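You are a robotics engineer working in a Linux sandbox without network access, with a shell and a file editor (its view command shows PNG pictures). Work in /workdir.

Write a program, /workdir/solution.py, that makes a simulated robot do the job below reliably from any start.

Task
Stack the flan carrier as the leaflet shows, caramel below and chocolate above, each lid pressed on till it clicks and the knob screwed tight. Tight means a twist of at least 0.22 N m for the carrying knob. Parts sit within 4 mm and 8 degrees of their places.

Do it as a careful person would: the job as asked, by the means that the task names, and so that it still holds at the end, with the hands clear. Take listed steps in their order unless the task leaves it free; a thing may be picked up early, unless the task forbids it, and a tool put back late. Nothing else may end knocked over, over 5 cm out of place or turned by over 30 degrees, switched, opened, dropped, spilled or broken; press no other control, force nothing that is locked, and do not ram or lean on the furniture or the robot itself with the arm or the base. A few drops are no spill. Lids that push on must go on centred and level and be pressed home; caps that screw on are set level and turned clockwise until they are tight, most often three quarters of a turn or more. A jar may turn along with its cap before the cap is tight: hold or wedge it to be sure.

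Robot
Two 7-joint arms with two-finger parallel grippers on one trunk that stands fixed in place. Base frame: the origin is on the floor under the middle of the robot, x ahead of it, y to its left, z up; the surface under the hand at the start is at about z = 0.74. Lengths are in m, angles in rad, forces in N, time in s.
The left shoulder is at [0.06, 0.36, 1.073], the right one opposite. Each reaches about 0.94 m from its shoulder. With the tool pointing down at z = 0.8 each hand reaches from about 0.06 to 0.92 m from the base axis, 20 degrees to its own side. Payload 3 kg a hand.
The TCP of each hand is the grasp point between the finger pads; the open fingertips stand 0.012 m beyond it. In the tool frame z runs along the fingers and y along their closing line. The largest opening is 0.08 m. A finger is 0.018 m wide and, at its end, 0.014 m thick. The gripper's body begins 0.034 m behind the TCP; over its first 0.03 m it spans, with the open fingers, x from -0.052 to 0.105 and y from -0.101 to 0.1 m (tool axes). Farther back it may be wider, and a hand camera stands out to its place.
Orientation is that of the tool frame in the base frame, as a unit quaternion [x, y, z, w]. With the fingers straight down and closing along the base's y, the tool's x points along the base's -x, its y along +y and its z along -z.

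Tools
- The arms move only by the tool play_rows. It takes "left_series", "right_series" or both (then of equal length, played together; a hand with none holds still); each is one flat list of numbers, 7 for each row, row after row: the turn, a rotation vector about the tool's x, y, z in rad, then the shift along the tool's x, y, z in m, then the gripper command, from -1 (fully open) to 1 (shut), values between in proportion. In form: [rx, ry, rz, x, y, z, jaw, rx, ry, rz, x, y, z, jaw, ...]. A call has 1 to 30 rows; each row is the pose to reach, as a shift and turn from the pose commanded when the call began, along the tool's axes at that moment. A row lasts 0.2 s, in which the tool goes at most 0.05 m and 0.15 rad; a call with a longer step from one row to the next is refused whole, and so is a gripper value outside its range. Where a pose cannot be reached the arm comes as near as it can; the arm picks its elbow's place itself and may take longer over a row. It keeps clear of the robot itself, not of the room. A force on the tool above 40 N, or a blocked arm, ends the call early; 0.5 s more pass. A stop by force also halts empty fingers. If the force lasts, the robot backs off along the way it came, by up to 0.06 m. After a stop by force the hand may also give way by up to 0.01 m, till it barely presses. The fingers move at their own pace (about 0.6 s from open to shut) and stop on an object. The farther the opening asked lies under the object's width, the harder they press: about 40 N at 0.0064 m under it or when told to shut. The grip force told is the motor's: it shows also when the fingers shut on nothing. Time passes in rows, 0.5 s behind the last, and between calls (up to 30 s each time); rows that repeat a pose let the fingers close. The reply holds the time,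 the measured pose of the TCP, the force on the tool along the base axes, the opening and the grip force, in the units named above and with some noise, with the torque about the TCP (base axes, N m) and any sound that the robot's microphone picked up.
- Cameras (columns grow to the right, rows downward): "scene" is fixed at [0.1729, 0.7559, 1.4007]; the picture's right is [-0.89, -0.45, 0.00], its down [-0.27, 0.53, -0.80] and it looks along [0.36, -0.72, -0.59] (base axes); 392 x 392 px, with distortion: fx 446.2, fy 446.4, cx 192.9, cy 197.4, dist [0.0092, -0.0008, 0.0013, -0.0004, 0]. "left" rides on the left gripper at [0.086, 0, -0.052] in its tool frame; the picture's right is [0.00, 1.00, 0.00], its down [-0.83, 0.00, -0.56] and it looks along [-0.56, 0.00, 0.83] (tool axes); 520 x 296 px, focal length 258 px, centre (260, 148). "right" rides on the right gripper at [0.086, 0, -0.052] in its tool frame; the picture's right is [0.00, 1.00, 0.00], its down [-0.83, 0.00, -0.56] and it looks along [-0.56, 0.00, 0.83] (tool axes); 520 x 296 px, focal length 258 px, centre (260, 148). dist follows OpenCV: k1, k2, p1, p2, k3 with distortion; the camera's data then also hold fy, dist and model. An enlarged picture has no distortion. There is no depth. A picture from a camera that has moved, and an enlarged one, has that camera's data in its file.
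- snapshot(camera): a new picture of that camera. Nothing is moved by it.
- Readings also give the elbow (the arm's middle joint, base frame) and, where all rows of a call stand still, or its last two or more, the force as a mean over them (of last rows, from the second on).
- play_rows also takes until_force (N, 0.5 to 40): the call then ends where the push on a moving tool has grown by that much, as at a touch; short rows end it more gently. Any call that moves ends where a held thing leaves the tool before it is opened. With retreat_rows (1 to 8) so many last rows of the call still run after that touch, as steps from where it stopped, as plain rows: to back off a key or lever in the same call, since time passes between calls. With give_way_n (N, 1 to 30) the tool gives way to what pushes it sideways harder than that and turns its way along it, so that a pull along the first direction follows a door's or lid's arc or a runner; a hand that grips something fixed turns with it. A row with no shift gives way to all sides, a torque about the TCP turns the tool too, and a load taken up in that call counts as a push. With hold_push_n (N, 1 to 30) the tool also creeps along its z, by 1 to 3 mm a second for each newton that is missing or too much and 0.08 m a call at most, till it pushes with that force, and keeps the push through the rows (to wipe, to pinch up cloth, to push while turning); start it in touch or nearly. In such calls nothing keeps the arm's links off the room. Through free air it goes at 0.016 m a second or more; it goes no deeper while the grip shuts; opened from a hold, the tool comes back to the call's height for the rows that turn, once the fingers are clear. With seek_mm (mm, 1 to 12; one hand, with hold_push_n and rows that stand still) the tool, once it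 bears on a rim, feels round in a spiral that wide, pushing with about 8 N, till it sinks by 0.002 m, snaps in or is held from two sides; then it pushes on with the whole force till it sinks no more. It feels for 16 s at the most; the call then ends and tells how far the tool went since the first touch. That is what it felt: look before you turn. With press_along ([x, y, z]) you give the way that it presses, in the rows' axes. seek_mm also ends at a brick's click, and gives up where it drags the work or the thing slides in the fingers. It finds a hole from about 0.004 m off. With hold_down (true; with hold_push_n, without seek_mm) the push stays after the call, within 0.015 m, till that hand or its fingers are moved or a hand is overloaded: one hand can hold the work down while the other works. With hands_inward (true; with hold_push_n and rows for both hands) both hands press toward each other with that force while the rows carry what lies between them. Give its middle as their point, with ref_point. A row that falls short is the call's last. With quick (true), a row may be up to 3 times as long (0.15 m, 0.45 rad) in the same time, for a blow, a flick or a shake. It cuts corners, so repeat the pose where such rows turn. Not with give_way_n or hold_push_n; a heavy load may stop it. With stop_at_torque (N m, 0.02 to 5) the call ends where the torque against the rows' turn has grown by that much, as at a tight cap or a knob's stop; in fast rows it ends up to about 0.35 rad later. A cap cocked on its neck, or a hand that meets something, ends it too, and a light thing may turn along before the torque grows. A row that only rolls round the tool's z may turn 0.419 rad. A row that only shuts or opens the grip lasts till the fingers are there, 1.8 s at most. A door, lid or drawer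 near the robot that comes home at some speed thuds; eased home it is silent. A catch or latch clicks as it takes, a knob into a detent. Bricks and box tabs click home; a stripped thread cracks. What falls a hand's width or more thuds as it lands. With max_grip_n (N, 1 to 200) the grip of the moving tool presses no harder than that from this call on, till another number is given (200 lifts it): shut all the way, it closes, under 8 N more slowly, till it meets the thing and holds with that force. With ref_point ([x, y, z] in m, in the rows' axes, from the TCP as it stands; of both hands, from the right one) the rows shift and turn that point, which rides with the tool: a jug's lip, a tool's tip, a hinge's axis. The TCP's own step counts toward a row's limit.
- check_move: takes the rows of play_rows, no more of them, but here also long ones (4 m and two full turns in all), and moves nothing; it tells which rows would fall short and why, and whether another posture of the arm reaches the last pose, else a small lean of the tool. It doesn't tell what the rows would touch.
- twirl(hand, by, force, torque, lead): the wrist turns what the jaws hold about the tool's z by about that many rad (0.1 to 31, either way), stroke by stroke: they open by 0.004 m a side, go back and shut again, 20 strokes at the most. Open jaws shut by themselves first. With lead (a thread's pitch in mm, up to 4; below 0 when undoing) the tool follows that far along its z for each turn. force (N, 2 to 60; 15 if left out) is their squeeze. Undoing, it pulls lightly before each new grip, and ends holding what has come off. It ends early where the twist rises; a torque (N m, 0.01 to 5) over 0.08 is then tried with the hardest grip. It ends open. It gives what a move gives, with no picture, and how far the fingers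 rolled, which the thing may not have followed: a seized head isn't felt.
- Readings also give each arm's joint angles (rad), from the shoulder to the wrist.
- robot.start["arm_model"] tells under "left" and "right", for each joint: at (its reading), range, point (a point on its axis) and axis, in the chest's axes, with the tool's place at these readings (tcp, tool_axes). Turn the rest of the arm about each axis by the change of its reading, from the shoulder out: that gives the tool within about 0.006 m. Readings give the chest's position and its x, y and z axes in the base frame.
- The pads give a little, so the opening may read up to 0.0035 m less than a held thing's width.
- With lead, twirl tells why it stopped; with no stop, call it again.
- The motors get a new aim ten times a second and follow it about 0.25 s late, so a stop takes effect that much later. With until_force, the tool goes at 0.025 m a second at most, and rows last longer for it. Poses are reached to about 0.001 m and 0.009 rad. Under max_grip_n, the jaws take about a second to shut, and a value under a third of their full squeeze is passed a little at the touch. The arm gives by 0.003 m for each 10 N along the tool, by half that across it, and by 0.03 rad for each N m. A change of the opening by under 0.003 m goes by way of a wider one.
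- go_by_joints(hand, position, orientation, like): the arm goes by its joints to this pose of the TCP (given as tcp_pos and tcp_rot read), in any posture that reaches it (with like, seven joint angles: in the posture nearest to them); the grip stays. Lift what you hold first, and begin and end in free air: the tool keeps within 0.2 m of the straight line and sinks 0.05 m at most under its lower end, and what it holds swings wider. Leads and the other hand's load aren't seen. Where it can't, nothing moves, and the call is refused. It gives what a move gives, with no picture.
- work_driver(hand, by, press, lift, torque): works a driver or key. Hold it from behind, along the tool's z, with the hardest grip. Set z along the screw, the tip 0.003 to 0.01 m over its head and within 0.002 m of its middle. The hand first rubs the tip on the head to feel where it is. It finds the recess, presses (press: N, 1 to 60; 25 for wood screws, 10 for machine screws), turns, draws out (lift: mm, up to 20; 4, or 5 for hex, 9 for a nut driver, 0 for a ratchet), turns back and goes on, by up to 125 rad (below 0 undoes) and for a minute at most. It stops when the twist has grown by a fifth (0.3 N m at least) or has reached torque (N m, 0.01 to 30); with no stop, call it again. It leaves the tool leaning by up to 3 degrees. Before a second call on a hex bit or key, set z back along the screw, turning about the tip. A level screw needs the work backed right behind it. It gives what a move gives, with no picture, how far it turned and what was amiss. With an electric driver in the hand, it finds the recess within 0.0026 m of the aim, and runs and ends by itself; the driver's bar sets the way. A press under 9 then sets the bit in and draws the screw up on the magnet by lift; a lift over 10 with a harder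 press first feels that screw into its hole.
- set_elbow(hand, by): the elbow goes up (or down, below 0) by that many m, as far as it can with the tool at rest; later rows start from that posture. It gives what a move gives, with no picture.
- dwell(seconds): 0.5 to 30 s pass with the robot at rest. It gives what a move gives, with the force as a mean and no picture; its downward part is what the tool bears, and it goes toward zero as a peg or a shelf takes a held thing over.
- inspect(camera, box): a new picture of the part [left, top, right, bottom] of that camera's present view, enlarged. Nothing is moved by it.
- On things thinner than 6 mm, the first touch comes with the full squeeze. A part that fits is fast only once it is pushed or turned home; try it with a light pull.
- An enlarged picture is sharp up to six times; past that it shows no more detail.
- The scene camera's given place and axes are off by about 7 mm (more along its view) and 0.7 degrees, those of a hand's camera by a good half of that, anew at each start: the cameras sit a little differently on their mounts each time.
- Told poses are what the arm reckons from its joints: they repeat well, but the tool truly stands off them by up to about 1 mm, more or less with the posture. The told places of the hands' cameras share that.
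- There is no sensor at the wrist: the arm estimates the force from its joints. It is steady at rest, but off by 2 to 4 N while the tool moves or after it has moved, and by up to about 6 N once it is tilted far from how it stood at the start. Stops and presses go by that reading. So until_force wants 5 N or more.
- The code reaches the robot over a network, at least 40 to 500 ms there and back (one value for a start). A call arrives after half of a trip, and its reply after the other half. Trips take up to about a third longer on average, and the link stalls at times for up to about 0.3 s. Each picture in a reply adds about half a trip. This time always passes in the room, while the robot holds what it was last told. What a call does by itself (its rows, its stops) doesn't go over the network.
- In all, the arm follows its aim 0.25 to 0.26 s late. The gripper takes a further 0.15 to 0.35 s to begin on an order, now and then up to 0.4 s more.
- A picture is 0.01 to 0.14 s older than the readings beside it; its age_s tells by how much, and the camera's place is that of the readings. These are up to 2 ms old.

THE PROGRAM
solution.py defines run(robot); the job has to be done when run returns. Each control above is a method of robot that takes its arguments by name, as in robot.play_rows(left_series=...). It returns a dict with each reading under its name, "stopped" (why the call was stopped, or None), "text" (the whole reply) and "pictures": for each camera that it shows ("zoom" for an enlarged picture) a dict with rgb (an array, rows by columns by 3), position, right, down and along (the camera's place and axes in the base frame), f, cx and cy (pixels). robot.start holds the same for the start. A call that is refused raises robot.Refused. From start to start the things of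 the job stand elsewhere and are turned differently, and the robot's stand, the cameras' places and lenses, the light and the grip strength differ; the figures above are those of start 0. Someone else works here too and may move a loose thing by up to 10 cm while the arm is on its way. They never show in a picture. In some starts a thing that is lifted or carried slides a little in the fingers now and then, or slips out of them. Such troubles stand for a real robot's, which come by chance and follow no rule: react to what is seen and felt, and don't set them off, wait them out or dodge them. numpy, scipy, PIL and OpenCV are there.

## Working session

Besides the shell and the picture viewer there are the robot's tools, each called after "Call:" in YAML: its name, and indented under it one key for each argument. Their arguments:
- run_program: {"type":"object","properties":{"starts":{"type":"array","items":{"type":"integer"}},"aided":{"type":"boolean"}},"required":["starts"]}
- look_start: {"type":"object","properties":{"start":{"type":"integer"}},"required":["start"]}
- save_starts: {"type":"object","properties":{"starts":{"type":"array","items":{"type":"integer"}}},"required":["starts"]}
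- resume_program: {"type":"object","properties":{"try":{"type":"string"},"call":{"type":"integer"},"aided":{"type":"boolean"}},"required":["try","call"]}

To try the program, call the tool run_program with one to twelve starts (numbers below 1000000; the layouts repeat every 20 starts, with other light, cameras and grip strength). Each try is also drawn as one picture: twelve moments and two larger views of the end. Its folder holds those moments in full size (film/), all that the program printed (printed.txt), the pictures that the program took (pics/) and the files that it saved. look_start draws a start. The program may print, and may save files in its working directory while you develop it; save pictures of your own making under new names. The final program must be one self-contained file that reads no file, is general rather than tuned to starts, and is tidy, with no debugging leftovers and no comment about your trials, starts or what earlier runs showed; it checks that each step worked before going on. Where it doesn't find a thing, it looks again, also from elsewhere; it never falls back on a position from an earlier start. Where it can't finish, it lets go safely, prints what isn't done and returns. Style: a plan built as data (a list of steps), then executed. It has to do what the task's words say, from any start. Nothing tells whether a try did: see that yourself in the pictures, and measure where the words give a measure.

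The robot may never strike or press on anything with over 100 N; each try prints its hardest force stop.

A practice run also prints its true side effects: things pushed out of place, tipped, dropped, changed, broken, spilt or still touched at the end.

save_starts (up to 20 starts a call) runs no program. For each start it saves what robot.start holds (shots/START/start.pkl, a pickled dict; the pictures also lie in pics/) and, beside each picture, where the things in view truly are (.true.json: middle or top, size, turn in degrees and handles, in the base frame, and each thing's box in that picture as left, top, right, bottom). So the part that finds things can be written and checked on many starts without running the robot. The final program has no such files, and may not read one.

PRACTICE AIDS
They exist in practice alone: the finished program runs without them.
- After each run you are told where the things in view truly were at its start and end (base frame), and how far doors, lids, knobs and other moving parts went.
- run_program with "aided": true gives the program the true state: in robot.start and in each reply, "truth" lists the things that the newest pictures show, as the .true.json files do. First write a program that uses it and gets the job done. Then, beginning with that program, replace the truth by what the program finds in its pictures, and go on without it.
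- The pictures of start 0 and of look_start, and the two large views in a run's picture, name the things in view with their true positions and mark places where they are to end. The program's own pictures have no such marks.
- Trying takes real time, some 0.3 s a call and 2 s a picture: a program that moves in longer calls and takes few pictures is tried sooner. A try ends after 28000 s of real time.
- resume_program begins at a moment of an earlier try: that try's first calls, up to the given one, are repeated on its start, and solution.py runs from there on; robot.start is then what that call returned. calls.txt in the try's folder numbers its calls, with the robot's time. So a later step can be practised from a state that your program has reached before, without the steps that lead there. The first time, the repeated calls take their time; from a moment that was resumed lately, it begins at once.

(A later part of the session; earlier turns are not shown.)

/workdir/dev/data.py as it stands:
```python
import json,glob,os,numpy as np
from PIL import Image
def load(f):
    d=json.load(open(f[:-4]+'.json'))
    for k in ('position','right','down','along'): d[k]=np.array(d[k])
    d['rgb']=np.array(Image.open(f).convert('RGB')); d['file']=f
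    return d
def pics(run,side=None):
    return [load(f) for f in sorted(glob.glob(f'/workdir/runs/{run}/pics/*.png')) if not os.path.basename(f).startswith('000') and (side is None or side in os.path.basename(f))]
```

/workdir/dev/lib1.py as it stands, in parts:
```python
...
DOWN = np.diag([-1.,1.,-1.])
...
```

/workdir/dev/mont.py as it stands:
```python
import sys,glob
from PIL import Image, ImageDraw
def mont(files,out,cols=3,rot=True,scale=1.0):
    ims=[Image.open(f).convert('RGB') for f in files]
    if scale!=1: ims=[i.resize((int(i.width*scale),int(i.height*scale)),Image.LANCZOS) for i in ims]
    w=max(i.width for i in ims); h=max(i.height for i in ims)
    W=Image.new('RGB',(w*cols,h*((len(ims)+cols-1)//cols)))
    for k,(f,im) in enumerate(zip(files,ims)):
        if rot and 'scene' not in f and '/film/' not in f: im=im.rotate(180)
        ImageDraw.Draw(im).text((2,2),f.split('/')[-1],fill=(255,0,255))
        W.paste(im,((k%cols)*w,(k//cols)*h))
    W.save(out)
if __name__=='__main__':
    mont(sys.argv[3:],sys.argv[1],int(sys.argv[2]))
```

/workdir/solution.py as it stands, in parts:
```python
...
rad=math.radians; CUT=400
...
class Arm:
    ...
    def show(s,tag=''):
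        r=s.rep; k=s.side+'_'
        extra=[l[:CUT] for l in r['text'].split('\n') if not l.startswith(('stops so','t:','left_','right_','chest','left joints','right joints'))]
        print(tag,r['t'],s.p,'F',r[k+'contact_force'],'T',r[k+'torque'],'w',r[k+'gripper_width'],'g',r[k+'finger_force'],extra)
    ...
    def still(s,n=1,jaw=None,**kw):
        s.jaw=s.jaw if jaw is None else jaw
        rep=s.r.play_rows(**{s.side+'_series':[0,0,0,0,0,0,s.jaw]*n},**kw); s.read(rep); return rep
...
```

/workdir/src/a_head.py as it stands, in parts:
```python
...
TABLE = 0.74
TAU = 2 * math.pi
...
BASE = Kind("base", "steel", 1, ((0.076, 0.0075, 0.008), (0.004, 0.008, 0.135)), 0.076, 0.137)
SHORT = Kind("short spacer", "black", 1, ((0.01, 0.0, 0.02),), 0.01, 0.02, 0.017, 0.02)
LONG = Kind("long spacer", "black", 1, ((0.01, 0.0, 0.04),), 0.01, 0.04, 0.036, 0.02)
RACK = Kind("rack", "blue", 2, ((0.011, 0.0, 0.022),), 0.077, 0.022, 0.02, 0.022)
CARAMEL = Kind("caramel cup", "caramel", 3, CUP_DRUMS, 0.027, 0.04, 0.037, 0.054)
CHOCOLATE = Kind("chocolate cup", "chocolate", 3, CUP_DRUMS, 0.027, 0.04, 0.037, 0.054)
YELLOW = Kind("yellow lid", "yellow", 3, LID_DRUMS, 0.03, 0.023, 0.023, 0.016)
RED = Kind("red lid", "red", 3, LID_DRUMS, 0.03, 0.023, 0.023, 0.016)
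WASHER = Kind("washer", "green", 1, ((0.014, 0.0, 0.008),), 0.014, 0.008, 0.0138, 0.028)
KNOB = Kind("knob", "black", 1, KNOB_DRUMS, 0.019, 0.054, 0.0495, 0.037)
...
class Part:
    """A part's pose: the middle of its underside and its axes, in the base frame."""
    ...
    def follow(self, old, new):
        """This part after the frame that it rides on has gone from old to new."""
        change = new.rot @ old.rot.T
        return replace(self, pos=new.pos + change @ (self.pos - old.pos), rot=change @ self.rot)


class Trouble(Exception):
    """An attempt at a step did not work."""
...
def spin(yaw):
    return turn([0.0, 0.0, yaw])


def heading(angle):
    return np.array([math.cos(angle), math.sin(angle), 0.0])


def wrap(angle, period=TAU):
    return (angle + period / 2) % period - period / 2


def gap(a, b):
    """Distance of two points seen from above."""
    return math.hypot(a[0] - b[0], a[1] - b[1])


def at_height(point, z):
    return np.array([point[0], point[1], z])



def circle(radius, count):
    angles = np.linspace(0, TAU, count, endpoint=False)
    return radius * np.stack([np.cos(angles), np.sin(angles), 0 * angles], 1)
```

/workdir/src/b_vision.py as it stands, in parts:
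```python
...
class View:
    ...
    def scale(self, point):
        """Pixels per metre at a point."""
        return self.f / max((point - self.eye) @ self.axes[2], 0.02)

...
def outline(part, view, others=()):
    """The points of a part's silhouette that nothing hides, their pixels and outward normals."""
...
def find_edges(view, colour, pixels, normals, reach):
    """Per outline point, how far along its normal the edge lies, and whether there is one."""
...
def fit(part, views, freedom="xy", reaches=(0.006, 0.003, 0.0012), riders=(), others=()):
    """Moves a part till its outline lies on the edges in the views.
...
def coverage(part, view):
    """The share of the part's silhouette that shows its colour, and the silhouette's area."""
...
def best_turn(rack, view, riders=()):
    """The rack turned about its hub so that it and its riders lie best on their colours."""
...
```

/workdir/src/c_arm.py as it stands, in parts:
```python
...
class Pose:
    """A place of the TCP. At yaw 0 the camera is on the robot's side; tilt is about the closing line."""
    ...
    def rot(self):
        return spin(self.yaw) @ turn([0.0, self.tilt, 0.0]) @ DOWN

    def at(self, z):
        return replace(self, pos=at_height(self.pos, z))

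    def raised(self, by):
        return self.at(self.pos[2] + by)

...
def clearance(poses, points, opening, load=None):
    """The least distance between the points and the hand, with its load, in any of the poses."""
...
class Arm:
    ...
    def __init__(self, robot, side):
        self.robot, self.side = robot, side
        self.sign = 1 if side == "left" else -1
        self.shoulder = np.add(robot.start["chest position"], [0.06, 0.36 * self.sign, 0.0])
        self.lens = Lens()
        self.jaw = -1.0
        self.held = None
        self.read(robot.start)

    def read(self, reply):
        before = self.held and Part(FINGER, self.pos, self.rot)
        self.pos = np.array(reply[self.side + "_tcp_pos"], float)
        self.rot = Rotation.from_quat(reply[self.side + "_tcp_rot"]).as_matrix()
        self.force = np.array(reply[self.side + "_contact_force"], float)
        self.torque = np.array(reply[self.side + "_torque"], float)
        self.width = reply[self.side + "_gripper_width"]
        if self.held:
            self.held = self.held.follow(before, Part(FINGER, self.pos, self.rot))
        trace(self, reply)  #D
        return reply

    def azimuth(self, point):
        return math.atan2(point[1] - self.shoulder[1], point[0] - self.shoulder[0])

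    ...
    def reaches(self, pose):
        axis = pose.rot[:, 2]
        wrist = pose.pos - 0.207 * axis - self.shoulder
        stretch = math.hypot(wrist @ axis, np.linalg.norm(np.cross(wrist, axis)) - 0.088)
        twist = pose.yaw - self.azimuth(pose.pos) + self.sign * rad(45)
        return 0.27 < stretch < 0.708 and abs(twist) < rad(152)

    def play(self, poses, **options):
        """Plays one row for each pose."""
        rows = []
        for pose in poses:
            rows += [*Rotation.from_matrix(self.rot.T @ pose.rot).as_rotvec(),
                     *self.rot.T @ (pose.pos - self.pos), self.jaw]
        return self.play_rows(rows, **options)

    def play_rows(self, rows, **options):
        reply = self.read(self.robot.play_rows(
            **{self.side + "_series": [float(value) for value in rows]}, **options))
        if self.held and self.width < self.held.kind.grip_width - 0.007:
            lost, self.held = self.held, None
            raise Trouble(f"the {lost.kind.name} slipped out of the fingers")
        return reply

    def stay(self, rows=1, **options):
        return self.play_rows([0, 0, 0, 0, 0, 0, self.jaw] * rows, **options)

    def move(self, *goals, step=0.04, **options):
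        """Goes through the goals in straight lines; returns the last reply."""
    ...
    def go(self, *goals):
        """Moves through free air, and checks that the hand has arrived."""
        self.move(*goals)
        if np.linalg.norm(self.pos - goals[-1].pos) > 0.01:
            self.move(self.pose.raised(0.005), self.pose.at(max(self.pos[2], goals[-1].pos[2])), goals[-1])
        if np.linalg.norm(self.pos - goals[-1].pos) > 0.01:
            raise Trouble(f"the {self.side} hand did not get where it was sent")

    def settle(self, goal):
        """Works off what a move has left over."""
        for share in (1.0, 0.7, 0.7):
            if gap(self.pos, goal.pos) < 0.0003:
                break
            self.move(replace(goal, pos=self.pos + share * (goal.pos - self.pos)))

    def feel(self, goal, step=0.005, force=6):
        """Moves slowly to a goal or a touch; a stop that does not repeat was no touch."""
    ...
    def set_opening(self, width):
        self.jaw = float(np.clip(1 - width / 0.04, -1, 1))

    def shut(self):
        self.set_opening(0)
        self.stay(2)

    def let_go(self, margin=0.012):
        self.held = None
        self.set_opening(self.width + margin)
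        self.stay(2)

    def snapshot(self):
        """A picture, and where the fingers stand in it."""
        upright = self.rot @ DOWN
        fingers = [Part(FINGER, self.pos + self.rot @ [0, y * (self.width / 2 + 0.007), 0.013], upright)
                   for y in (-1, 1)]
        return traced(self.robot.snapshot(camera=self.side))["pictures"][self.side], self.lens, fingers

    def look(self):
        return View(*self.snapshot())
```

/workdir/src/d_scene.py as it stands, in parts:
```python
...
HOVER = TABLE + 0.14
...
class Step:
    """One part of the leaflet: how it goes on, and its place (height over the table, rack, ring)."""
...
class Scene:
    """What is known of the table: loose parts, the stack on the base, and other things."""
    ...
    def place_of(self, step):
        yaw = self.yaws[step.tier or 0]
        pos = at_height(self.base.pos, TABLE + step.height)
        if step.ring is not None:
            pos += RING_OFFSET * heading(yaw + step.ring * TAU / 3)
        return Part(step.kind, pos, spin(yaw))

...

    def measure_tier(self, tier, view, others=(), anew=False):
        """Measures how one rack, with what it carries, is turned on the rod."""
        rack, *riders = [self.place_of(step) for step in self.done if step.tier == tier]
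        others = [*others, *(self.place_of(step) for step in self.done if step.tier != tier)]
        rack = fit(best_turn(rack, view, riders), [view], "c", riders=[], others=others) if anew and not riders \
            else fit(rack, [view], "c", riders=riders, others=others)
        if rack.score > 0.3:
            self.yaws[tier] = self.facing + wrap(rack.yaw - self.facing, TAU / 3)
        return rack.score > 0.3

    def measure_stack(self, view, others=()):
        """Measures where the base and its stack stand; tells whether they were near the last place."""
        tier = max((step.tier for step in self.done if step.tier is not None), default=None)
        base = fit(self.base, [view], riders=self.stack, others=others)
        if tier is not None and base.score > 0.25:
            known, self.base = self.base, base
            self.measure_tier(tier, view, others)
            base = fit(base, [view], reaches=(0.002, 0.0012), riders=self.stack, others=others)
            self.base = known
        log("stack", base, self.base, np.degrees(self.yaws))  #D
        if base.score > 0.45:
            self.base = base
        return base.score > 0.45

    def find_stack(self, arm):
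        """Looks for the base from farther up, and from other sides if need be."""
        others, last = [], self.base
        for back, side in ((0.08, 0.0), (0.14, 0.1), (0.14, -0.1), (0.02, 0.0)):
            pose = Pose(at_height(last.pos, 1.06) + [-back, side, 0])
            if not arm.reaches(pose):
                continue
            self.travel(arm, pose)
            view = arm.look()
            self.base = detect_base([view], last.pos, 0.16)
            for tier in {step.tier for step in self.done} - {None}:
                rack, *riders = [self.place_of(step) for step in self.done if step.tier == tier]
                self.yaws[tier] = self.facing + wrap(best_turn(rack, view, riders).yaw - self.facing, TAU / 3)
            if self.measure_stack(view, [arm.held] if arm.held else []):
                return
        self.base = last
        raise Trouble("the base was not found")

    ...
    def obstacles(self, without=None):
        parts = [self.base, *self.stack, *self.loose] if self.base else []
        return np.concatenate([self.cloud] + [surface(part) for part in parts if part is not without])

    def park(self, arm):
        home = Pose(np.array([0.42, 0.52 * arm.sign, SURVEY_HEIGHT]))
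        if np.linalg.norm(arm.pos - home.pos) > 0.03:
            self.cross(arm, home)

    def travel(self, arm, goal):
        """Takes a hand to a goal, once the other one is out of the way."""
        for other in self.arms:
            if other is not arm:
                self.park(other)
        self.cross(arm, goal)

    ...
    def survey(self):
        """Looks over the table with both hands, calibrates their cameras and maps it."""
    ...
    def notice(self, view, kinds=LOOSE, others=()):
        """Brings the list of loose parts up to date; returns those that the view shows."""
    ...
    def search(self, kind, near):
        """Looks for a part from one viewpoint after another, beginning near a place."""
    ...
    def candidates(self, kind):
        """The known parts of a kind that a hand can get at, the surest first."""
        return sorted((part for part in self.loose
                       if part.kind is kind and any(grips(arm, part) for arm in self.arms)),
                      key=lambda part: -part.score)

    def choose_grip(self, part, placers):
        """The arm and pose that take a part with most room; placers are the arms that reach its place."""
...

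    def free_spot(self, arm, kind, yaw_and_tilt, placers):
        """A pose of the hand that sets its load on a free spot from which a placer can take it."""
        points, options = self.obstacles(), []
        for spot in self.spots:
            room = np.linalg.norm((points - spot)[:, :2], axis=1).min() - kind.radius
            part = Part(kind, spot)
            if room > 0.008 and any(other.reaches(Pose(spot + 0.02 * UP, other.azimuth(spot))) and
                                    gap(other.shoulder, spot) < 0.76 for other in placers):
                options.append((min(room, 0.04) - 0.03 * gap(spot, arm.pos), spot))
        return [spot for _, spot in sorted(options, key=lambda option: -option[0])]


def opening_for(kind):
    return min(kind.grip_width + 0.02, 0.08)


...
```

```bash
cd /workdir && python - <<'EOF'
d=open('src/d_scene.py').read()
s=d.index('    def free_spot('); e=d.index('def opening_for(')
d=d[:s]+'''    def free_spot(self, arm, placers):
        """A pose that stands the hand's load on a free spot from which a placer can take it."""
        kind, points = arm.held.kind, self.obstacles()

        def merit(spot):
            room = np.linalg.norm((points - spot)[:, :2], axis=1).min() - kind.radius
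            near = min(gap(placer.shoulder, spot) for placer in placers)
            return min(room, 0.03) - 0.03 * gap(spot, arm.pos) - max(near - 0.75, 0) - (room < 0.005)

        for spot in sorted(self.spots, key=merit, reverse=True):
            for yaw in (0, 30, -30, 60, -60, 90, -90):
                pose = arm.pose_for(spot, arm.pose.yaw + rad(yaw))
                if arm.reaches(pose) and clearance([pose.raised(by) for by in (0, 0.04, 0.08, 0.12)],
                                                   points, opening_for(kind)) > 0.008:
                    return pose
        raise Trouble("there is no free spot on the table")


'''+d[e:]
s=d.index('    def measure_tier('); e=d.index('    def measure_stack(')
d=d[:s]+'''    def tier(self, number):
        return [self.place_of(step) for step in self.done if step.tier == number]

    def set_yaw(self, tier, rack):
        self.yaws[tier] = self.facing + wrap(rack.yaw - self.facing, TAU / 3)

    def measure_tier(self, tier, view, others=()):
        """Measures how one rack, with what it carries, is turned on the rod."""
        rack, *riders = self.tier(tier)
        others = [*others, *(self.place_of(step) for step in self.done if step.tier != tier)]
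        rack = fit(rack, [view], "c", riders=riders, others=others)
        if rack.score > 0.3:
            self.set_yaw(tier, rack)
        return rack.score > 0.3

'''+d[e:]
d=d.replace('''                rack, *riders = [self.place_of(step) for step in self.done if step.tier == tier]
                self.yaws[tier] = self.facing + wrap(best_turn(rack, view, riders).yaw - self.facing, TAU / 3)
''','''                rack, *riders = self.tier(tier)
                self.set_yaw(tier, best_turn(rack, view, riders))
''').replace("others, last = [], self.base","last = self.base")
open('src/d_scene.py','w').write(d)
c=open('src/c_arm.py').read()
c=c.replace('''        self.held = None
        self.read(robot.start)''','''        self.held = None
        self.lean = 0.0
        self.read(robot.start)''')
c=c.replace('''    def play(self, poses''','''    def pose_for(self, point, yaw):
        """The pose, at a yaw, that puts the underside of the held part at a point."""
        pose = Pose(point, yaw, self.lean)
        return replace(pose, pos=point - pose.rot @ self.rot.T @ (self.held.pos - self.pos))

    def play(self, poses''')
open('src/c_arm.py','w').write(c)
EOF
cat > src/e_job.py <<'EOF'
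# ---------------------------------------------------------------- the job

ROD_TOP = TABLE + BASE.height
LOWEST_OVER_ROD = ROD_TOP - 0.029
PROBES = ((0, 0), (0.0015, 0), (-0.0015, 0), (0, 0.0015), (0, -0.0015), (0.003, 0), (-0.003, 0))

PLAN = [
    Step("thread", SHORT, 0.008),
    Step("thread", RACK, 0.028, 0),
    *[Step("seat", CARAMEL, 0.012, 0, ring) for ring in range(3)],
    *[Step("press", YELLOW, 0.0455, 0, ring) for ring in range(3)],
    Step("thread", LONG, 0.05),
    Step("thread", RACK, 0.09, 1),
    *[Step("seat", CHOCOLATE, 0.074, 1, ring) for ring in range(3)],
    *[Step("press", RED, 0.1075, 1, ring) for ring in range(3)],
    Step("thread", WASHER, 0.112),
    Step("screw", KNOB, 0.12),
]


def level_freedom(kind):
    return "xyc" if kind is RACK else "xy"


class Job:
    """Carries out the steps of the plan."""

    def __init__(self, robot):
        self.robot = robot
        self.scene = Scene(robot)
        self.last_seen = None

    # ------------------------------------------------------------ taking parts

    def pick(self, kind, placers):
        """Grips a part of a kind, looking for it again on the way; returns the arm."""
        scene = self.scene
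        for _ in range(10):
            if not scene.candidates(kind):
                scene.search(kind, scene.base.pos if self.last_seen is None else self.last_seen)
            part = scene.candidates(kind)[0]
            self.last_seen = part.pos
            arm, grip = scene.choose_grip(part, placers)
            arm.set_opening(opening_for(kind))
            scene.travel(arm, grip.at(HOVER))
            view = arm.look()
            scene.loose.remove(part)
            seen = fit(part, [view], level_freedom(kind), others=[scene.base, *scene.stack, *scene.loose])
            log("hover", seen, part, f"cover {coverage(seen, view)[0]:.2f}")  #D
            scene.notice(view)
            if seen.score < 0.4 or coverage(seen, view)[0] < 0.5:
                continue
            scene.loose = [other for other in scene.loose if gap(other.pos, seen.pos) > 0.015]
            grip = replace(grip, pos=grip.pos + seen.pos - part.pos)
            if self.close_on(arm, seen, grip):
                return arm
            arm.go(arm.pose.at(HOVER))
            scene.loose.append(seen)
        raise Trouble(f"no {kind.name} could be gripped")

    def close_on(self, arm, part, grip):
        """Lowers the fingers round a part, shuts them and measures how it sits in them."""
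        kind = part.kind
        arm.move(grip.at(HOVER))
        if arm.feel(grip) and arm.pos[2] > grip.pos[2] + 0.002:
            log("blocked", arm.pos)  #D
            return False
        seen = fit(part, [arm.look()], level_freedom(kind))
        log("level", seen, part)  #D
        if seen.score < 0.3:
            return False
        if gap(seen.pos, part.pos) > 0.0015:
            arm.feel(replace(grip, pos=grip.pos + seen.pos - part.pos))
        arm.shut()
        if not -0.0045 < arm.width - kind.grip_width < 0.002:
            log("width", arm.width)  #D
            arm.let_go(0.02)
            return False
        line = arm.rot[:, 1]
        centred = replace(seen, pos=at_height(seen.pos - line * (line @ (seen.pos - arm.pos)), TABLE))
        view = arm.look()
        held = fit(centred, [view], level_freedom(kind), (0.003, 0.0012))
        arm.held, arm.lean = held if held.score > 0.3 else centred, grip.tilt
        log("held", held, centred, in_tool(arm), arm.width)  #D
        return True

    def set_down(self, arm, placers):
        """Stands the held part on a free spot of the table."""
        scene = self.scene
        for _ in range(3):
            pose = scene.free_spot(arm, placers)
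            scene.travel(arm, pose.at(HOVER))
            scene.notice(arm.look(), others=[arm.held])
            if gap(scene.free_spot(arm, placers).pos, pose.pos) < 0.01:
                break
        arm.feel(pose.raised(0.006))
        arm.feel(pose.raised(-0.003), 0.0015)
        part = replace(arm.held, pos=at_height(arm.held.pos, TABLE), rot=spin(arm.held.yaw), score=20.0)
        arm.let_go()
        scene.loose.append(part)
        arm.go(arm.pose.at(HOVER))
        log("down", part)  #D

    def fetch(self, step):
        """Returns an arm that holds the step's part upright and can reach its place."""
        place = self.scene.place_of(step).pos
        placers = [arm for arm in self.scene.arms if gap(arm.shoulder, place) < 0.76]
        placers = placers or [min(self.scene.arms, key=lambda arm: gap(arm.shoulder, place))]
        for _ in range(4):
            arm = next((arm for arm in self.scene.arms if arm.held), None) or self.pick(step.kind, placers)
            if arm in placers and arm.lean == 0:
                return arm
            self.set_down(arm, placers)
        raise Trouble(f"the {step.kind.name} could not be brought within reach")

    # ------------------------------------------------------------ finding the place

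    def yaw_for(self, arm, step):
        """How the hand is turned at a place: rings in line, and the rod clear of hand and camera."""
        scene = self.scene
        place = scene.place_of(step)
        easiest = arm.azimuth(place.pos) / 2
        if step.kind is RACK:
            goal = scene.yaws[0] if step.tier else scene.facing
            return easiest + wrap(arm.pose.yaw + goal - arm.held.yaw - easiest, TAU / 3)
        if step.ring is None:
            return easiest
        outward = place.yaw + step.ring * TAU / 3
        return min((wrap(outward + rad(angle)) for angle in (144, -144, 32, -32)),
                   key=lambda yaw: abs(yaw - easiest))

    def check_load(self, arm, view):
        """Sees whether the held part still sits as it did."""
        held = arm.held
        now = fit(held, [view], level_freedom(held.kind), (0.004, 0.002, 0.0012))
        full = fit(now, [view], level_freedom(held.kind) + "z", (0.002, 0.0012))  #D
        log("load", now, held, arm.width, "free", full, now)  #D

    def hover(self, arm, step, height):
        """Brings the load to a height over its place, and measures both there."""
        scene = self.scene
        for _ in range(4):
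            place = scene.place_of(step)
            scene.travel(arm, arm.pose_for(at_height(place.pos, height), self.yaw_for(arm, step)))
            view = arm.look()
            self.check_load(arm, view)
            if not scene.measure_stack(view, [arm.held]):
                scene.find_stack(arm)
            elif gap(scene.place_of(step).pos, place.pos) < 0.006:
                return view
        raise Trouble("the base did not stand still")

    def insert(self, arm, step, point, mouth, end, needed):
        """Lowers the load's underside at a point from the mouth's height to the end's.

        It has to get below the needed height; if it lands on the rim, it tries beside it.
        """
        yaw = self.yaw_for(arm, step)
        for ahead, aside in PROBES:
            aim = point + spin(yaw) @ [ahead, aside, 0]
            above = arm.pose_for(at_height(aim, mouth + 0.004), yaw)
            if arm.feel(above.at(max(arm.pos[2], above.pos[2]))) or arm.feel(above):
                break
            arm.settle(above)
            log("settled", ((arm.pos - above.pos) * 1000).round(1))  #D
            heard = arm.heard
            arm.feel(arm.pose_for(at_height(aim, end), yaw), 0.0015)
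            log("insert", (ahead, aside), ((arm.held.pos - at_height(point, end)) * 1000).round(1), arm.force)  #D
            if arm.held.pos[2] < needed:
                return
            arm.move(arm.pose.at(above.pos[2]))
        raise Trouble(f"the {step.kind.name} would not go on")

    def leave(self, arm):
        """Lets go, rises clear of the stack and takes a picture of it."""
        arm.let_go()
        arm.feel(arm.pose.raised(0.02))
        arm.go(arm.pose.at(max(ROD_TOP + 0.06, arm.pos[2] + 0.03)))
        return arm.look()

    def confirm(self, step, view):
        """Checks in a picture that a part sits at its place, and books it."""
        scene = self.scene
        place = scene.place_of(step)
        if step.kind is RACK:
            place = replace(place, rot=spin(scene.yaws[0]))
            place = fit(place, [view], "c", (0.012, 0.006, 0.003), others=scene.stack)
        seen = fit(place, [view], "zc" if step.kind is RACK else "z", others=[scene.base, *scene.stack])
        log("confirm", seen, place, f"cover {coverage(seen, view)[0]:.2f}")  #D
        if step.kind is RACK:
            scene.set_yaw(step.tier, seen)
        scene.done.append(step)

    # ------------------------------------------------------------ the four actions

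    def thread(self, arm, step):
        """Slips a part over the rod and lets it down as far as the hand can follow."""
        scene = self.scene
        self.hover(arm, step, ROD_TOP + 0.025)
        end = max(TABLE + step.height + 0.001, LOWEST_OVER_ROD - (arm.pos[2] - arm.held.pos[2]))
        self.insert(arm, step, scene.base.pos, ROD_TOP, end, ROD_TOP - 0.012)
        if not scene.measure_stack(arm.look(), [arm.held]) or gap(scene.base.pos, arm.held.pos) > 0.005:
            raise Trouble(f"the {step.kind.name} is not on the rod")
        self.confirm(step, self.leave(arm))

    def seat(self, arm, step):
        """Hangs a cup in its ring, and with it swings the rack into line."""
        scene = self.scene
        z = TABLE + step.height
        self.hover(arm, step, z + 0.085)
        self.insert(arm, step, scene.place_of(step).pos, z + 0.02, z - 0.003, z + 0.003)
        off = (scene.yaws[0] if step.tier else scene.facing) - scene.yaws[step.tier]
        if abs(off) > rad(2):
            log("swing", math.degrees(off))  #D
            here, axis = arm.pose.raised(0.001), scene.base.pos
            arm.play([Pose(axis + spin(angle) @ (here.pos - axis), here.yaw + angle)
                      for angle in [*np.linspace(0, off, 3 + int(abs(off) / 0.05)), off]], until_force=10)
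            scene.yaws[step.tier] += arm.pose.yaw - here.yaw
        self.confirm(step, self.leave(arm))

    def press(self, arm, step):
        """Sets a lid on the middle of its cup and presses till it clicks."""
        scene = self.scene
        z = TABLE + step.height
        view = self.hover(arm, step, z + 0.055)
        cup = next(scene.place_of(other) for other in scene.done
                   if (other.action, other.tier, other.ring) == ("seat", step.tier, step.ring))
        seen = fit(cup, [view], reaches=(0.003, 0.0012), others=[arm.held, scene.base, *scene.stack][:2])
        log("cup", seen, cup)  #D
        arm.heard = ""
        self.insert(arm, step, (seen if seen.score > 0.4 else cup).pos, z + 0.0065, z - 0.003, z + 0.0045)
        for force in (10, 15, 20, 25):
            if "snap" in arm.heard:
                break
            arm.move(arm.pose.raised(-0.006), step=0.0007, until_force=force)
            log("press", force, round((arm.held.pos[2] - z) * 1000, 1), arm.heard)  #D
        if "snap" not in arm.heard:
            raise Trouble(f"the {step.kind.name} did not click")
        self.confirm(step, self.leave(arm))

    def screw(self, arm, step):
        """Sets the knob on the thread, spins it down, and tightens it while pressing the base still."""
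        scene = self.scene
        z = TABLE + step.height
        self.hover(arm, step, ROD_TOP + 0.025)
        self.insert(arm, step, scene.base.pos, ROD_TOP, z, ROD_TOP - 0.006)
        home = arm.pos[2] - (arm.held.pos[2] - z)
        arm.held = None
        for _ in range(5):
            reply = arm.read(self.robot.twirl(hand=arm.side, by=25, force=20, torque=0.3, lead=1.25))
            log("twirl", reply["fingers rolled"], reply["stopped"], round((arm.pos[2] - home) * 1000, 1))  #D
            if reply["stopped"] and arm.pos[2] < home + 0.002:
                break
        else:
            raise Trouble("the knob did not run down its thread")
        arm.move(arm.pose)
        self.tighten(arm)
        self.confirm(step, self.leave(arm))

    def tighten(self, arm):
        arm.shut()
        arm.feel(arm.pose.raised(-0.005), 0.001, 5)
        arm.stay(10, hold_push_n=18, hold_down=True)
        rest = arm.read(self.robot.dwell(seconds=2)) and arm.torque[2]
        twists = []
        for _ in range(12):
            arm.play_rows([0, 0, 0.02, 0, 0, 0, 1] + [0, 0, 0.04, 0, 0, 0, 1] * 5,
                          hold_push_n=18, hold_down=True)
            twists.append(arm.torque[2] - rest)
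            log("twist", round(twists[-1], 2), round(rest, 2))  #D
            if len(twists) > 1 and min(twists[-2:]) > 0.33:
                return
        raise Trouble("the knob did not get tight")

    # ------------------------------------------------------------ running the plan

    def carry_out(self, step):
        """Does one step, beginning it afresh after a mishap."""
        for attempt in range(5, 0, -1):
            log("==", step.kind.name, step.ring)  #D
            try:
                getattr(self, step.action)(self.fetch(step), step)
                return
            except (Trouble, self.robot.Refused) as trouble:
                print(f"{step.kind.name}: {trouble}")
                if attempt == 1:
                    raise

    def finish(self):
        """Puts down what is still held and takes both hands away."""
        for arm in self.scene.arms:
            if arm.held:
                self.set_down(arm, self.scene.arms)
            arm.set_opening(0.08)
            self.scene.park(arm)


def run(robot):
    job = Job(robot)
    try:
        job.scene.survey()
        for step in PLAN:
            job.carry_out(step)
    except (Trouble, robot.Refused) as trouble:
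        print("Stopped:", trouble)
    job.finish()
    left = PLAN[len(job.scene.done):]
    print("Not done: " + ", ".join(step.kind.name for step in left) if left else "The carrier is stacked.")
    summary(job)  #D
EOF
sed -i 's/            heard = arm.heard\n//' src/e_job.py
python - <<'EOF'
e=open('/workdir/src/e_job.py').read().replace("            heard = arm.heard\n","")
open('/workdir/src/e_job.py','w').write(e)
c=open('/workdir/src/c_arm.py').read()
c=c.replace('''        self.lean = 0.0
''','''        self.lean = 0.0
        self.heard = ""
''').replace('''        if self.held:
            self.held = self.held.follow''','''        self.heard += "".join(line for line in reply["text"].splitlines() if line.startswith("heard"))
        if self.held:
            self.held = self.held.follow''')
open('/workdir/src/c_arm.py','w').write(c)
EOF
cat > dev/debug.py <<'EOF'

# ---- development aids
import time as _time
_T = {"truth": [], "t": 0.0, "calls": 0, "t0": _time.time()}
def _fmt(x):
    if isinstance(x, np.ndarray): return str(np.round(x, 4).tolist())
    return str(x)
def _true(p):
    best = None
    for t in _T["truth"]:
        c = np.array(t["centre"], float)
        if "rack" in t["name"] and "cup rack" in t["name"]: c = c + 0.012 * heading(rad(t["yaw"] + 90))
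        w = {"base": "base", "short spacer": "short", "long spacer": "long", "rack": "rack", "caramel cup": "caramel", "chocolate cup": "chocolate", "yellow lid": "lid", "red lid": "lid", "washer": "washer", "knob": "knob"}[p.kind.name]
        if w in t["name"] and gap(c, p.pos) < 0.015 and abs(t["foot_top_z"][0] - p.pos[2]) < 0.02:
            best = f" T({(p.pos[0]-c[0])*1e3:.1f},{(p.pos[1]-c[1])*1e3:.1f},{(p.pos[2]-t['foot_top_z'][0])*1e3:.1f})" + (f"y{t['yaw']}" if p.kind is RACK else "") + (f"tilt{t['tilt']}" if t["tilt"] else "")
    return best or ""
def log(*items):
    out, prev = [], None
    for x in items:
        if isinstance(x, Part):
            if prev is None:
                out.append(f"{x.kind.name}@{x.pos[0]:.4f},{x.pos[1]:.4f},{x.pos[2]:.4f} s{x.score:.2f}" + (f" y{math.degrees(wrap(x.yaw-math.pi, TAU/3)):.1f}" if x.kind is RACK else "") + _true(x)); prev = x
            else:
                d = (prev.pos - x.pos) * 1e3; out.append(f"d({d[0]:.1f},{d[1]:.1f},{d[2]:.1f})" + (f" dy{math.degrees(wrap(prev.yaw-x.yaw)):.1f}" if x.kind is RACK else "")); prev = None
        else: out.append(_fmt(x))
    _T.setdefault("log", []).append(f"[{_T['calls']} {_T['t']:.0f}] " + " ".join(out))
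    open("log.txt", "w").write("\n".join(_T["log"]) + "\n")
def in_tool(arm): return (arm.rot.T @ (arm.held.pos - arm.pos) * 1e3).round(1)
def traced(reply):
    _T["calls"] += 1
    if "truth" in reply and reply.get("pictures"): _T["truth"] = reply["truth"]
    return reply
def trace(arm, reply):
    if reply["t"] == 0: return
    _T["calls"] += 1; _T["t"] = reply["t"]
    extra = [l[:160] for l in reply["text"].split("\n") if l and not l.startswith(("stops so", "t:", "left_", "right_", "chest", "left joints", "right joints", "truth")) and "changed by as much as was asked" not in l]
    if extra: log("   !", arm.side, arm.pos, extra)
def report(scene):
    log("lens", [((a.lens.shift*1e3).round(1).tolist(), np.degrees(a.lens.twist).round(2).tolist()) for a in scene.arms], "facing", round(math.degrees(scene.facing), 1), "cloud", len(scene.cloud))
    log("base", scene.base)
    log("loose", " ".join(f"{p.kind.name}@{p.pos[0]:.3f},{p.pos[1]:.3f}:{p.score:.1f}" for p in scene.loose))
    np.save("cloud.npy", scene.cloud)
def summary(job):
    log("end", np.degrees(np.array(job.scene.yaws) - math.pi).round(1), f"real {_time.time()-_T['t0']:.0f}s")
EOF
cat > dev/build.py <<'EOF'
import sys,glob,re
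final='final' in sys.argv
text='\n'.join(open(f).read().rstrip('\n')+'\n\n' for f in sorted(glob.glob('/workdir/src/*.py'))).rstrip('\n')+'\n'
if final:
    text=''.join(l for l in text.splitlines(True) if not l.rstrip().endswith('#D'))
    text=re.sub(r'traced\((self\.robot\.\w+\([^()]*\))\)',r'\1',text)
else: text+=open('/workdir/dev/debug.py').read()
open('/workdir/solution.py','w').write(text); compile(text,'solution.py','exec'); print(len(text.splitlines()),'lines')
EOF
python dev/build.py && python dev/t_detect.py 14 2>&1 | tail -12; python -m pyflakes solution.py 2>&1 | head
```

```text
1323 lines
start 14 t 5.3 1.4 5.2 [(array([-1.1, -1.6, -1.2]), array([ 0.12, -0.18, -0.63])), (array([ 1.2, -3. , -0.9]), array([0.01, 0.18, 0.29]))]
  base -0.3,-0.5 0.72
   short spacer [1.1/2 -0.9,-1.0] [0.1/1 @0.88,-0.64] [0.1/1 @0.86,-0.51]
   long spacer [5.8/15 -0.6,-0.4]
   rack [1.0/3 -0.7,0.0]
   caramel cup [3.7/12 -0.5,-0.5] [1.7/11 -0.7,-2.3] [0.3/3 0.7,-1.2]
   chocolate cup [3.1/7 0.7,0.5] [2.9/5 0.3,-0.3] [0.2/2 -0.0,-0.7]
   yellow lid [2.1/14 -0.1,-0.5] [1.7/8 0.3,-0.3] [1.2/8 0.8,-0.2]
   red lid [2.4/16 @0.68,-0.04] [1.1/6 @0.44,0.05] [0.9/7 -0.0,-0.2] [0.1/2 @0.69,-0.26]
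   washer [2.1/8 0.2,-1.3] [0.2/1 @1.03,0.05] [0.1/1 @0.87,-0.36] [0.1/1 @1.04,0.18] [0.1/1 @0.88,-0.31]
   knob [5.5/13 @0.52,0.11]
python3.13: No module named pyflakes
```

Call:
run_program:
  starts: [0]
  aided: true

```text
start 0: the program ran to its end; ended at 333 s after 196 calls; force stops 0; side effects: none; picture: runs/016_start0/film.png
truly, at the start (base frame, m): flan carrier base middle [0.59, 0.08, 0.808], turned -90.0 degrees; short spacer middle [0.532, -0.252, 0.75], turned 169.0 degrees; cup rack middle [0.468, 0.312, 0.751], turned -1.0 degrees; caramel flan cup middle [0.38, 0.074, 0.76], turned -141.0 degrees; caramel flan cup middle [0.596, -0.101, 0.76], turned 7.0 degrees; caramel flan cup middle [0.605, 0.239, 0.76], turned -79.0 degrees; long spacer middle [0.537, -0.115, 0.76], turned 93.0 degrees; cup rack middle [0.687, 0.356, 0.751], turned 2.0 degrees; chocolate flan cup middle [0.455, 0.169, 0.76], turned 131.0 degrees; chocolate flan cup middle [0.467, 0.058, 0.76], turned -107.0 degrees; chocolate flan cup middle [0.708, 0.209, 0.76], turned -54.0 degrees; thick washer middle [0.39, -0.144, 0.744], turned 24.0 degrees; flan lid middle [0.725, -0.2, 0.751], turned -14.0 degrees; flan lid middle [0.427, -0.05, 0.751], turned -79.0 degrees; flan lid middle [0.389, -0.227, 0.751], turned 164.0 degrees; flan lid middle [0.495, -0.192, 0.751], turned -89.0 degrees
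truly, at the end (base frame, m): flan carrier base middle [0.59, 0.08, 0.808], turned -90.0 degrees; short spacer middle [0.59, 0.08, 0.758], turned -108.0 degrees; cup rack middle [0.596, 0.07, 0.779], turned 30.0 degrees; caramel flan cup middle [0.381, 0.076, 0.76], turned -174.0 degrees; caramel flan cup middle [0.596, -0.101, 0.76], turned 7.0 degrees; caramel flan cup middle [0.605, 0.239, 0.76], turned -79.0 degrees; long spacer middle [0.537, -0.115, 0.76], turned 93.0 degrees; cup rack middle [0.687, 0.356, 0.751], turned 2.0 degrees; chocolate flan cup middle [0.455, 0.169, 0.76], turned 131.0 degrees; chocolate flan cup middle [0.467, 0.058, 0.76], turned -107.0 degrees; chocolate flan cup middle [0.708, 0.209, 0.76], turned -54.0 degrees; thick washer middle [0.39, -0.144, 0.744], turned 24.0 degrees; flan lid middle [0.725, -0.2, 0.751], turned -14.0 degrees; flan lid middle [0.427, -0.05, 0.751], turned -79.0 degrees; flan lid middle [0.389, -0.227, 0.751], turned 164.0 degrees; flan lid middle [0.495, -0.192, 0.751], turned -89.0 degrees
caramel cup: the base did not stand still
caramel cup: the base did not stand still
caramel cup: the base did not stand still
caramel cup: the base did not stand still
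caramel cup: the base did not stand still
Stopped: the base did not stand still
Not done: caramel cup, caramel cup, caramel cup, yellow lid, yellow lid, yellow lid, long spacer, rack, chocolate cup, chocolate cup, chocolate cup, red lid, red lid, red lid, washer, knob
```

```bash
cd /workdir/runs/016_start0 && head -42 log.txt | cut -c1-260; tail -2 log.txt; ls pics | grep png | tr '\n' ' ' | cut -c1-900
```

```text
[40 61] lens [([-6.9, -2.7, -0.8], [-0.07, 0.31, -0.14]), ([-0.7, -3.9, -5.3], [-0.04, -0.44, 0.16])] facing 179.7 cloud 6075
[40 61] base base@0.5902,0.0799,0.7400 s0.83 T(0.2,-0.1,0.0)
[40 61] loose short spacer@0.532,-0.251:3.9 long spacer@0.537,-0.115:4.3 rack@0.469,0.324:2.3 rack@0.686,0.368:2.0 caramel cup@0.380,0.074:5.4 caramel cup@0.596,-0.101:2.6 caramel cup@0.605,0.239:2.3 chocolate cup@0.455,0.169:6.5 chocolate cup@0.467,0.058:6.3 
[40 61] == short spacer None
[40 61] grip right short spacer@0.5321,-0.2514,0.7400 s3.94 T(0.1,0.6,0.0) yaw -77 tilt 0 room 0.019
[43 80] hover short spacer@0.5328,-0.2524,0.7400 s0.80 T(0.8,-0.4,0.0) d(0.6,-0.9,0.0) cover 0.89
[47 88] level short spacer@0.5320,-0.2516,0.7400 s0.65 T(0.0,0.4,0.0) d(-0.8,0.8,0.0)
[49 90] held short spacer@0.5325,-0.2513,0.7400 s0.72 T(0.5,-0.3,0.0) d(0.1,0.2,0.0) [0.3, 0.1, 16.5] 0.0181
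[51 96] load short spacer@0.5915,0.0769,0.9020 s0.71 T(0.5,-2.1,0.0) d(0.4,-1.9,0.0) 0.0181 free short spacer@0.5950,0.0782,0.8987 s1.00 T(4.0,-0.8,-3.3) d(3.5,1.4,-3.3)
[51 96] stack base@0.5905,0.0784,0.7400 s0.69 T(0.5,-1.6,0.0) d(0.3,-1.5,0.0) [179.682, 179.682]
[54 100] settled [-0.1, -0.2, -0.6]
[57 104] insert (0, 0) [-0.1, 0.4, 43.8] [-2.7, 1.4, -0.1]
[62 110] settled [-0.1, 0.0, 0.0]
[65 114] insert (0.0015, 0) [0.5, 1.2, 43.8] [-2.4, -1.3, 1.4]
[71 121] settled [-0.3, -0.1, 0.0]
[74 128] insert (-0.0015, 0) [-0.8, 0.9, 26.5] [-0.1, 0.3, -1.3]
[75 128] stack base@0.5910,0.0785,0.7400 s0.62 T(1.0,-1.5,0.0) d(0.5,0.1,0.0) [179.682, 179.682]
[79 132] confirm short spacer@0.5910,0.0785,0.7455 s0.61 T(1.0,-1.5,-2.5) d(0.0,0.0,-2.5) cover 0.74
[79 132] == rack None
[79 132] grip left rack@0.4686,0.3245,0.7400 s2.34 y-31.5 T(0.3,0.5,0.0)y-1.0 yaw -5 tilt 0 room 0.025
[82 140] hover rack@0.4689,0.3245,0.7400 s0.78 y-31.5 T(0.7,0.5,0.0)y-1.0 d(0.3,0.0,0.0) dy-0.0 cover 0.92
[86 148] level rack@0.4685,0.3248,0.7400 s0.60 y-31.2 T(0.3,0.8,0.0)y-1.0 d(-0.4,0.3,0.0) dy0.3
[88 150] held rack@0.4685,0.3255,0.7400 s0.65 y-31.2 T(0.3,0.5,0.0)y-1.0 d(0.0,0.7,0.0) dy-0.0 [0.6, 0.7, 19.7] 0.0216
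[90 154] load rack@0.5911,0.0768,0.9006 s0.67 y-1.0 T(-0.1,0.3,0.6)y29.0tilt1 d(0.1,-0.2,0.0) dy-0.2 0.0216 free rack@0.5916,0.0767,0.8999 s0.73 y-1.0 T(0.4,0.2,-0.1)y29.0tilt1 d(0.5,-0.0,-0.7) dy-0.0
[90 154] stack base@0.5903,0.0803,0.7400 s0.76 T(0.3,0.3,0.0) d(-0.8,1.7,0.0) [179.682, 179.682]
[92 157] settled [0.1, -0.0, 0.1]
[94 166] insert (0, 0) [-0.0, 0.1, 0.2] [0.1, 0.3, -0.8]
[95 166] stack base@0.5901,0.0803,0.7400 s0.77 T(0.1,0.3,0.0) d(-0.2,0.1,0.0) [179.682, 179.682]
[99 170] confirm rack@0.5901,0.0803,0.7678 s0.68 y-0.7 T(0.1,-0.1,-0.2)y30.0 d(0.0,0.0,-0.2) dy0.0 cover 0.88
[99 170] == caramel cup 0
[99 170] grip right caramel cup@0.3801,0.0736,0.7400 s5.39 T(0.1,-0.4,0.0) yaw 39 tilt 0 room 0.020
[102 179] hover caramel cup@0.3811,0.0725,0.7400 s0.48 T(1.1,-1.5,0.0) d(1.0,-1.1,0.0) cover 0.91
[105 186] level caramel cup@0.3809,0.0712,0.7400 s0.66 T(0.9,-2.8,0.0) d(-0.2,-1.4,0.0)
[107 188] held caramel cup@0.3818,0.0700,0.7400 s0.86 T(0.8,-3.0,0.0) d(1.4,-1.7,0.0) [0.2, -2.2, 37.1] 0.0531
[109 191] load caramel cup@0.5415,0.0806,0.8375 s0.92 T(-0.5,-3.4,1.5) d(-0.9,-0.4,0.0) 0.0531 free caramel cup@0.5452,0.0834,0.8338 s1.00 T(3.2,-0.6,-2.2) d(3.7,2.9,-3.7)
[109 191] stack base@0.5913,0.0800,0.7400 s0.41 T(1.3,0.0,0.0) d(1.2,-0.3,0.0) [179.3949, 179.682]
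[111 194] stack base@0.5902,0.0799,0.7400 s0.80 T(0.2,-0.1,0.0) d(1.1,0.8,0.0) [179.5868, 179.682]
[113 198] load caramel cup@0.5418,0.0802,0.8369 s0.87 T(0.8,-2.8,-0.1) d(-0.0,-0.1,0.0) 0.0531 free caramel cup@0.5442,0.0822,0.8344 s0.94 T(3.2,-0.8,-2.6) d(2.4,2.0,-2.5)
[113 198] stack base@0.5902,0.0795,0.7400 s0.38 T(0.2,-0.5,0.0) d(-0.0,-0.4,0.0) [180.0641, 179.682]
[115 201] stack base@0.5900,0.0802,0.7400 s0.79 T(0.0,0.2,0.0) d(1.1,0.8,0.0) [179.7195, 179.682]
[117 204] load caramel cup@0.5419,0.0801,0.8374 s0.87 T(-0.1,-2.9,0.4) d(-0.2,-0.2,0.0) 0.0531 free caramel cup@0.5448,0.0825,0.8345 s0.94 T(2.8,-0.5,-2.5) d(2.8,2.3,-2.9)
[117 204] stack base@0.5901,0.0796,0.7400 s0.40 T(0.1,-0.4,0.0) d(0.0,-0.6,0.0) [180.1281, 179.682]
[195 328] down caramel cup@0.3804,0.0740,0.7400 s20.00
[196 333] end [-0.3, -0.3] real 703s
000_left.png 000_right.png 000_scene.png 006_right.png 008_right.png 011_right.png 013_right.png 015_right.png 018_right.png 021_right.png 025_left.png 027_left.png 029_left.png 032_left.png 034_left.png 037_left.png 039_left.png 042_left.png 044_left.png 047_left.png 050_left.png 054_right.png 060_right.png 062_right.png 065_right.png 094_right.png 098_right.png 102_left.png 107_left.png 109_left.png 111_left.png 118_left.png 122_left.png 126_right.png 130_right.png 132_right.png 134_right.png 136_right.png 139_right.png 141_right.png 143_right.png 145_right.png 148_right.png 150_right.png 152_right.png 154_right.png 157_right.png 159_right.png 161_right.png 163_right.png 166_right.png 168_right.png 170_right.png 172_right.png 175_right.png 177_right.png 179_right.png 181_right.png 183_right.png 186_right.png 188_right.png 190_right.png 192_right.png 194_right.png 197_right.png 199_righ
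```

```bash
cd /workdir && cat > dev/ov.py <<'EOF'
import sys; sys.path.insert(0,'/workdir/dev')
from data import *
import glob as _g
for f in sorted(_g.glob('/workdir/src/[a-d]*.py')): exec(open(f).read())
def log(*a): pass
def pic(run,n):
    return load(_g.glob(f'/workdir/runs/{run}/pics/{n:03d}_*.png')[0])
def draw(view,parts,others=(),k=2):
    im=cv2.resize((view.rgb*170).clip(0,255).astype(np.uint8),None,fx=k,fy=k,interpolation=cv2.INTER_CUBIC)
    for p in parts:
        _,px,n=outline(p,view,[*parts,*others])
        if not len(px): continue
        off,good=find_edges(view,p.kind.colour,px,n,max(0.0012*view.scale(p.middle),2))
        for q,o,g in zip(px,off,good):
            ok=g and abs(o)<2*max(0.0003*view.scale(p.middle),0.5)
            cv2.circle(im,tuple(np.int32((q+0.5)*k*16-8)),12,(0,255,0) if ok else (255,0,255),-1,cv2.LINE_AA,4)
    return im[::-1,::-1]
def save(ims,cols,f='/tmp/m.png'):
    while len(ims)%cols: ims.append(np.zeros_like(ims[0]))
    Image.fromarray(np.vstack([np.hstack(ims[i:i+cols]) for i in range(0,len(ims),cols)])).save(f)
def tool(view):
    "TCP pose from the camera's told place"
    C=np.array([[0,1,0],[-0.8278,0,-0.561],[-0.561,0,0.8278]])
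    R=view.told_axes.T@C
    return view.told_eye-R@[0.086,0,-0.052],R
def fingers(view,w):
    p,R=tool(view); view.fingers=[Part(FINGER,p+R@[0,y*(w/2+0.007),0.013],R@DOWN) for y in (-1,1)]
    return view
EOF
python dev/mont.py /tmp/m.png 3 runs/016_start0/pics/{015,018,021,054,062,065,126,132,134}_right.png
```

```text
(no output)
```

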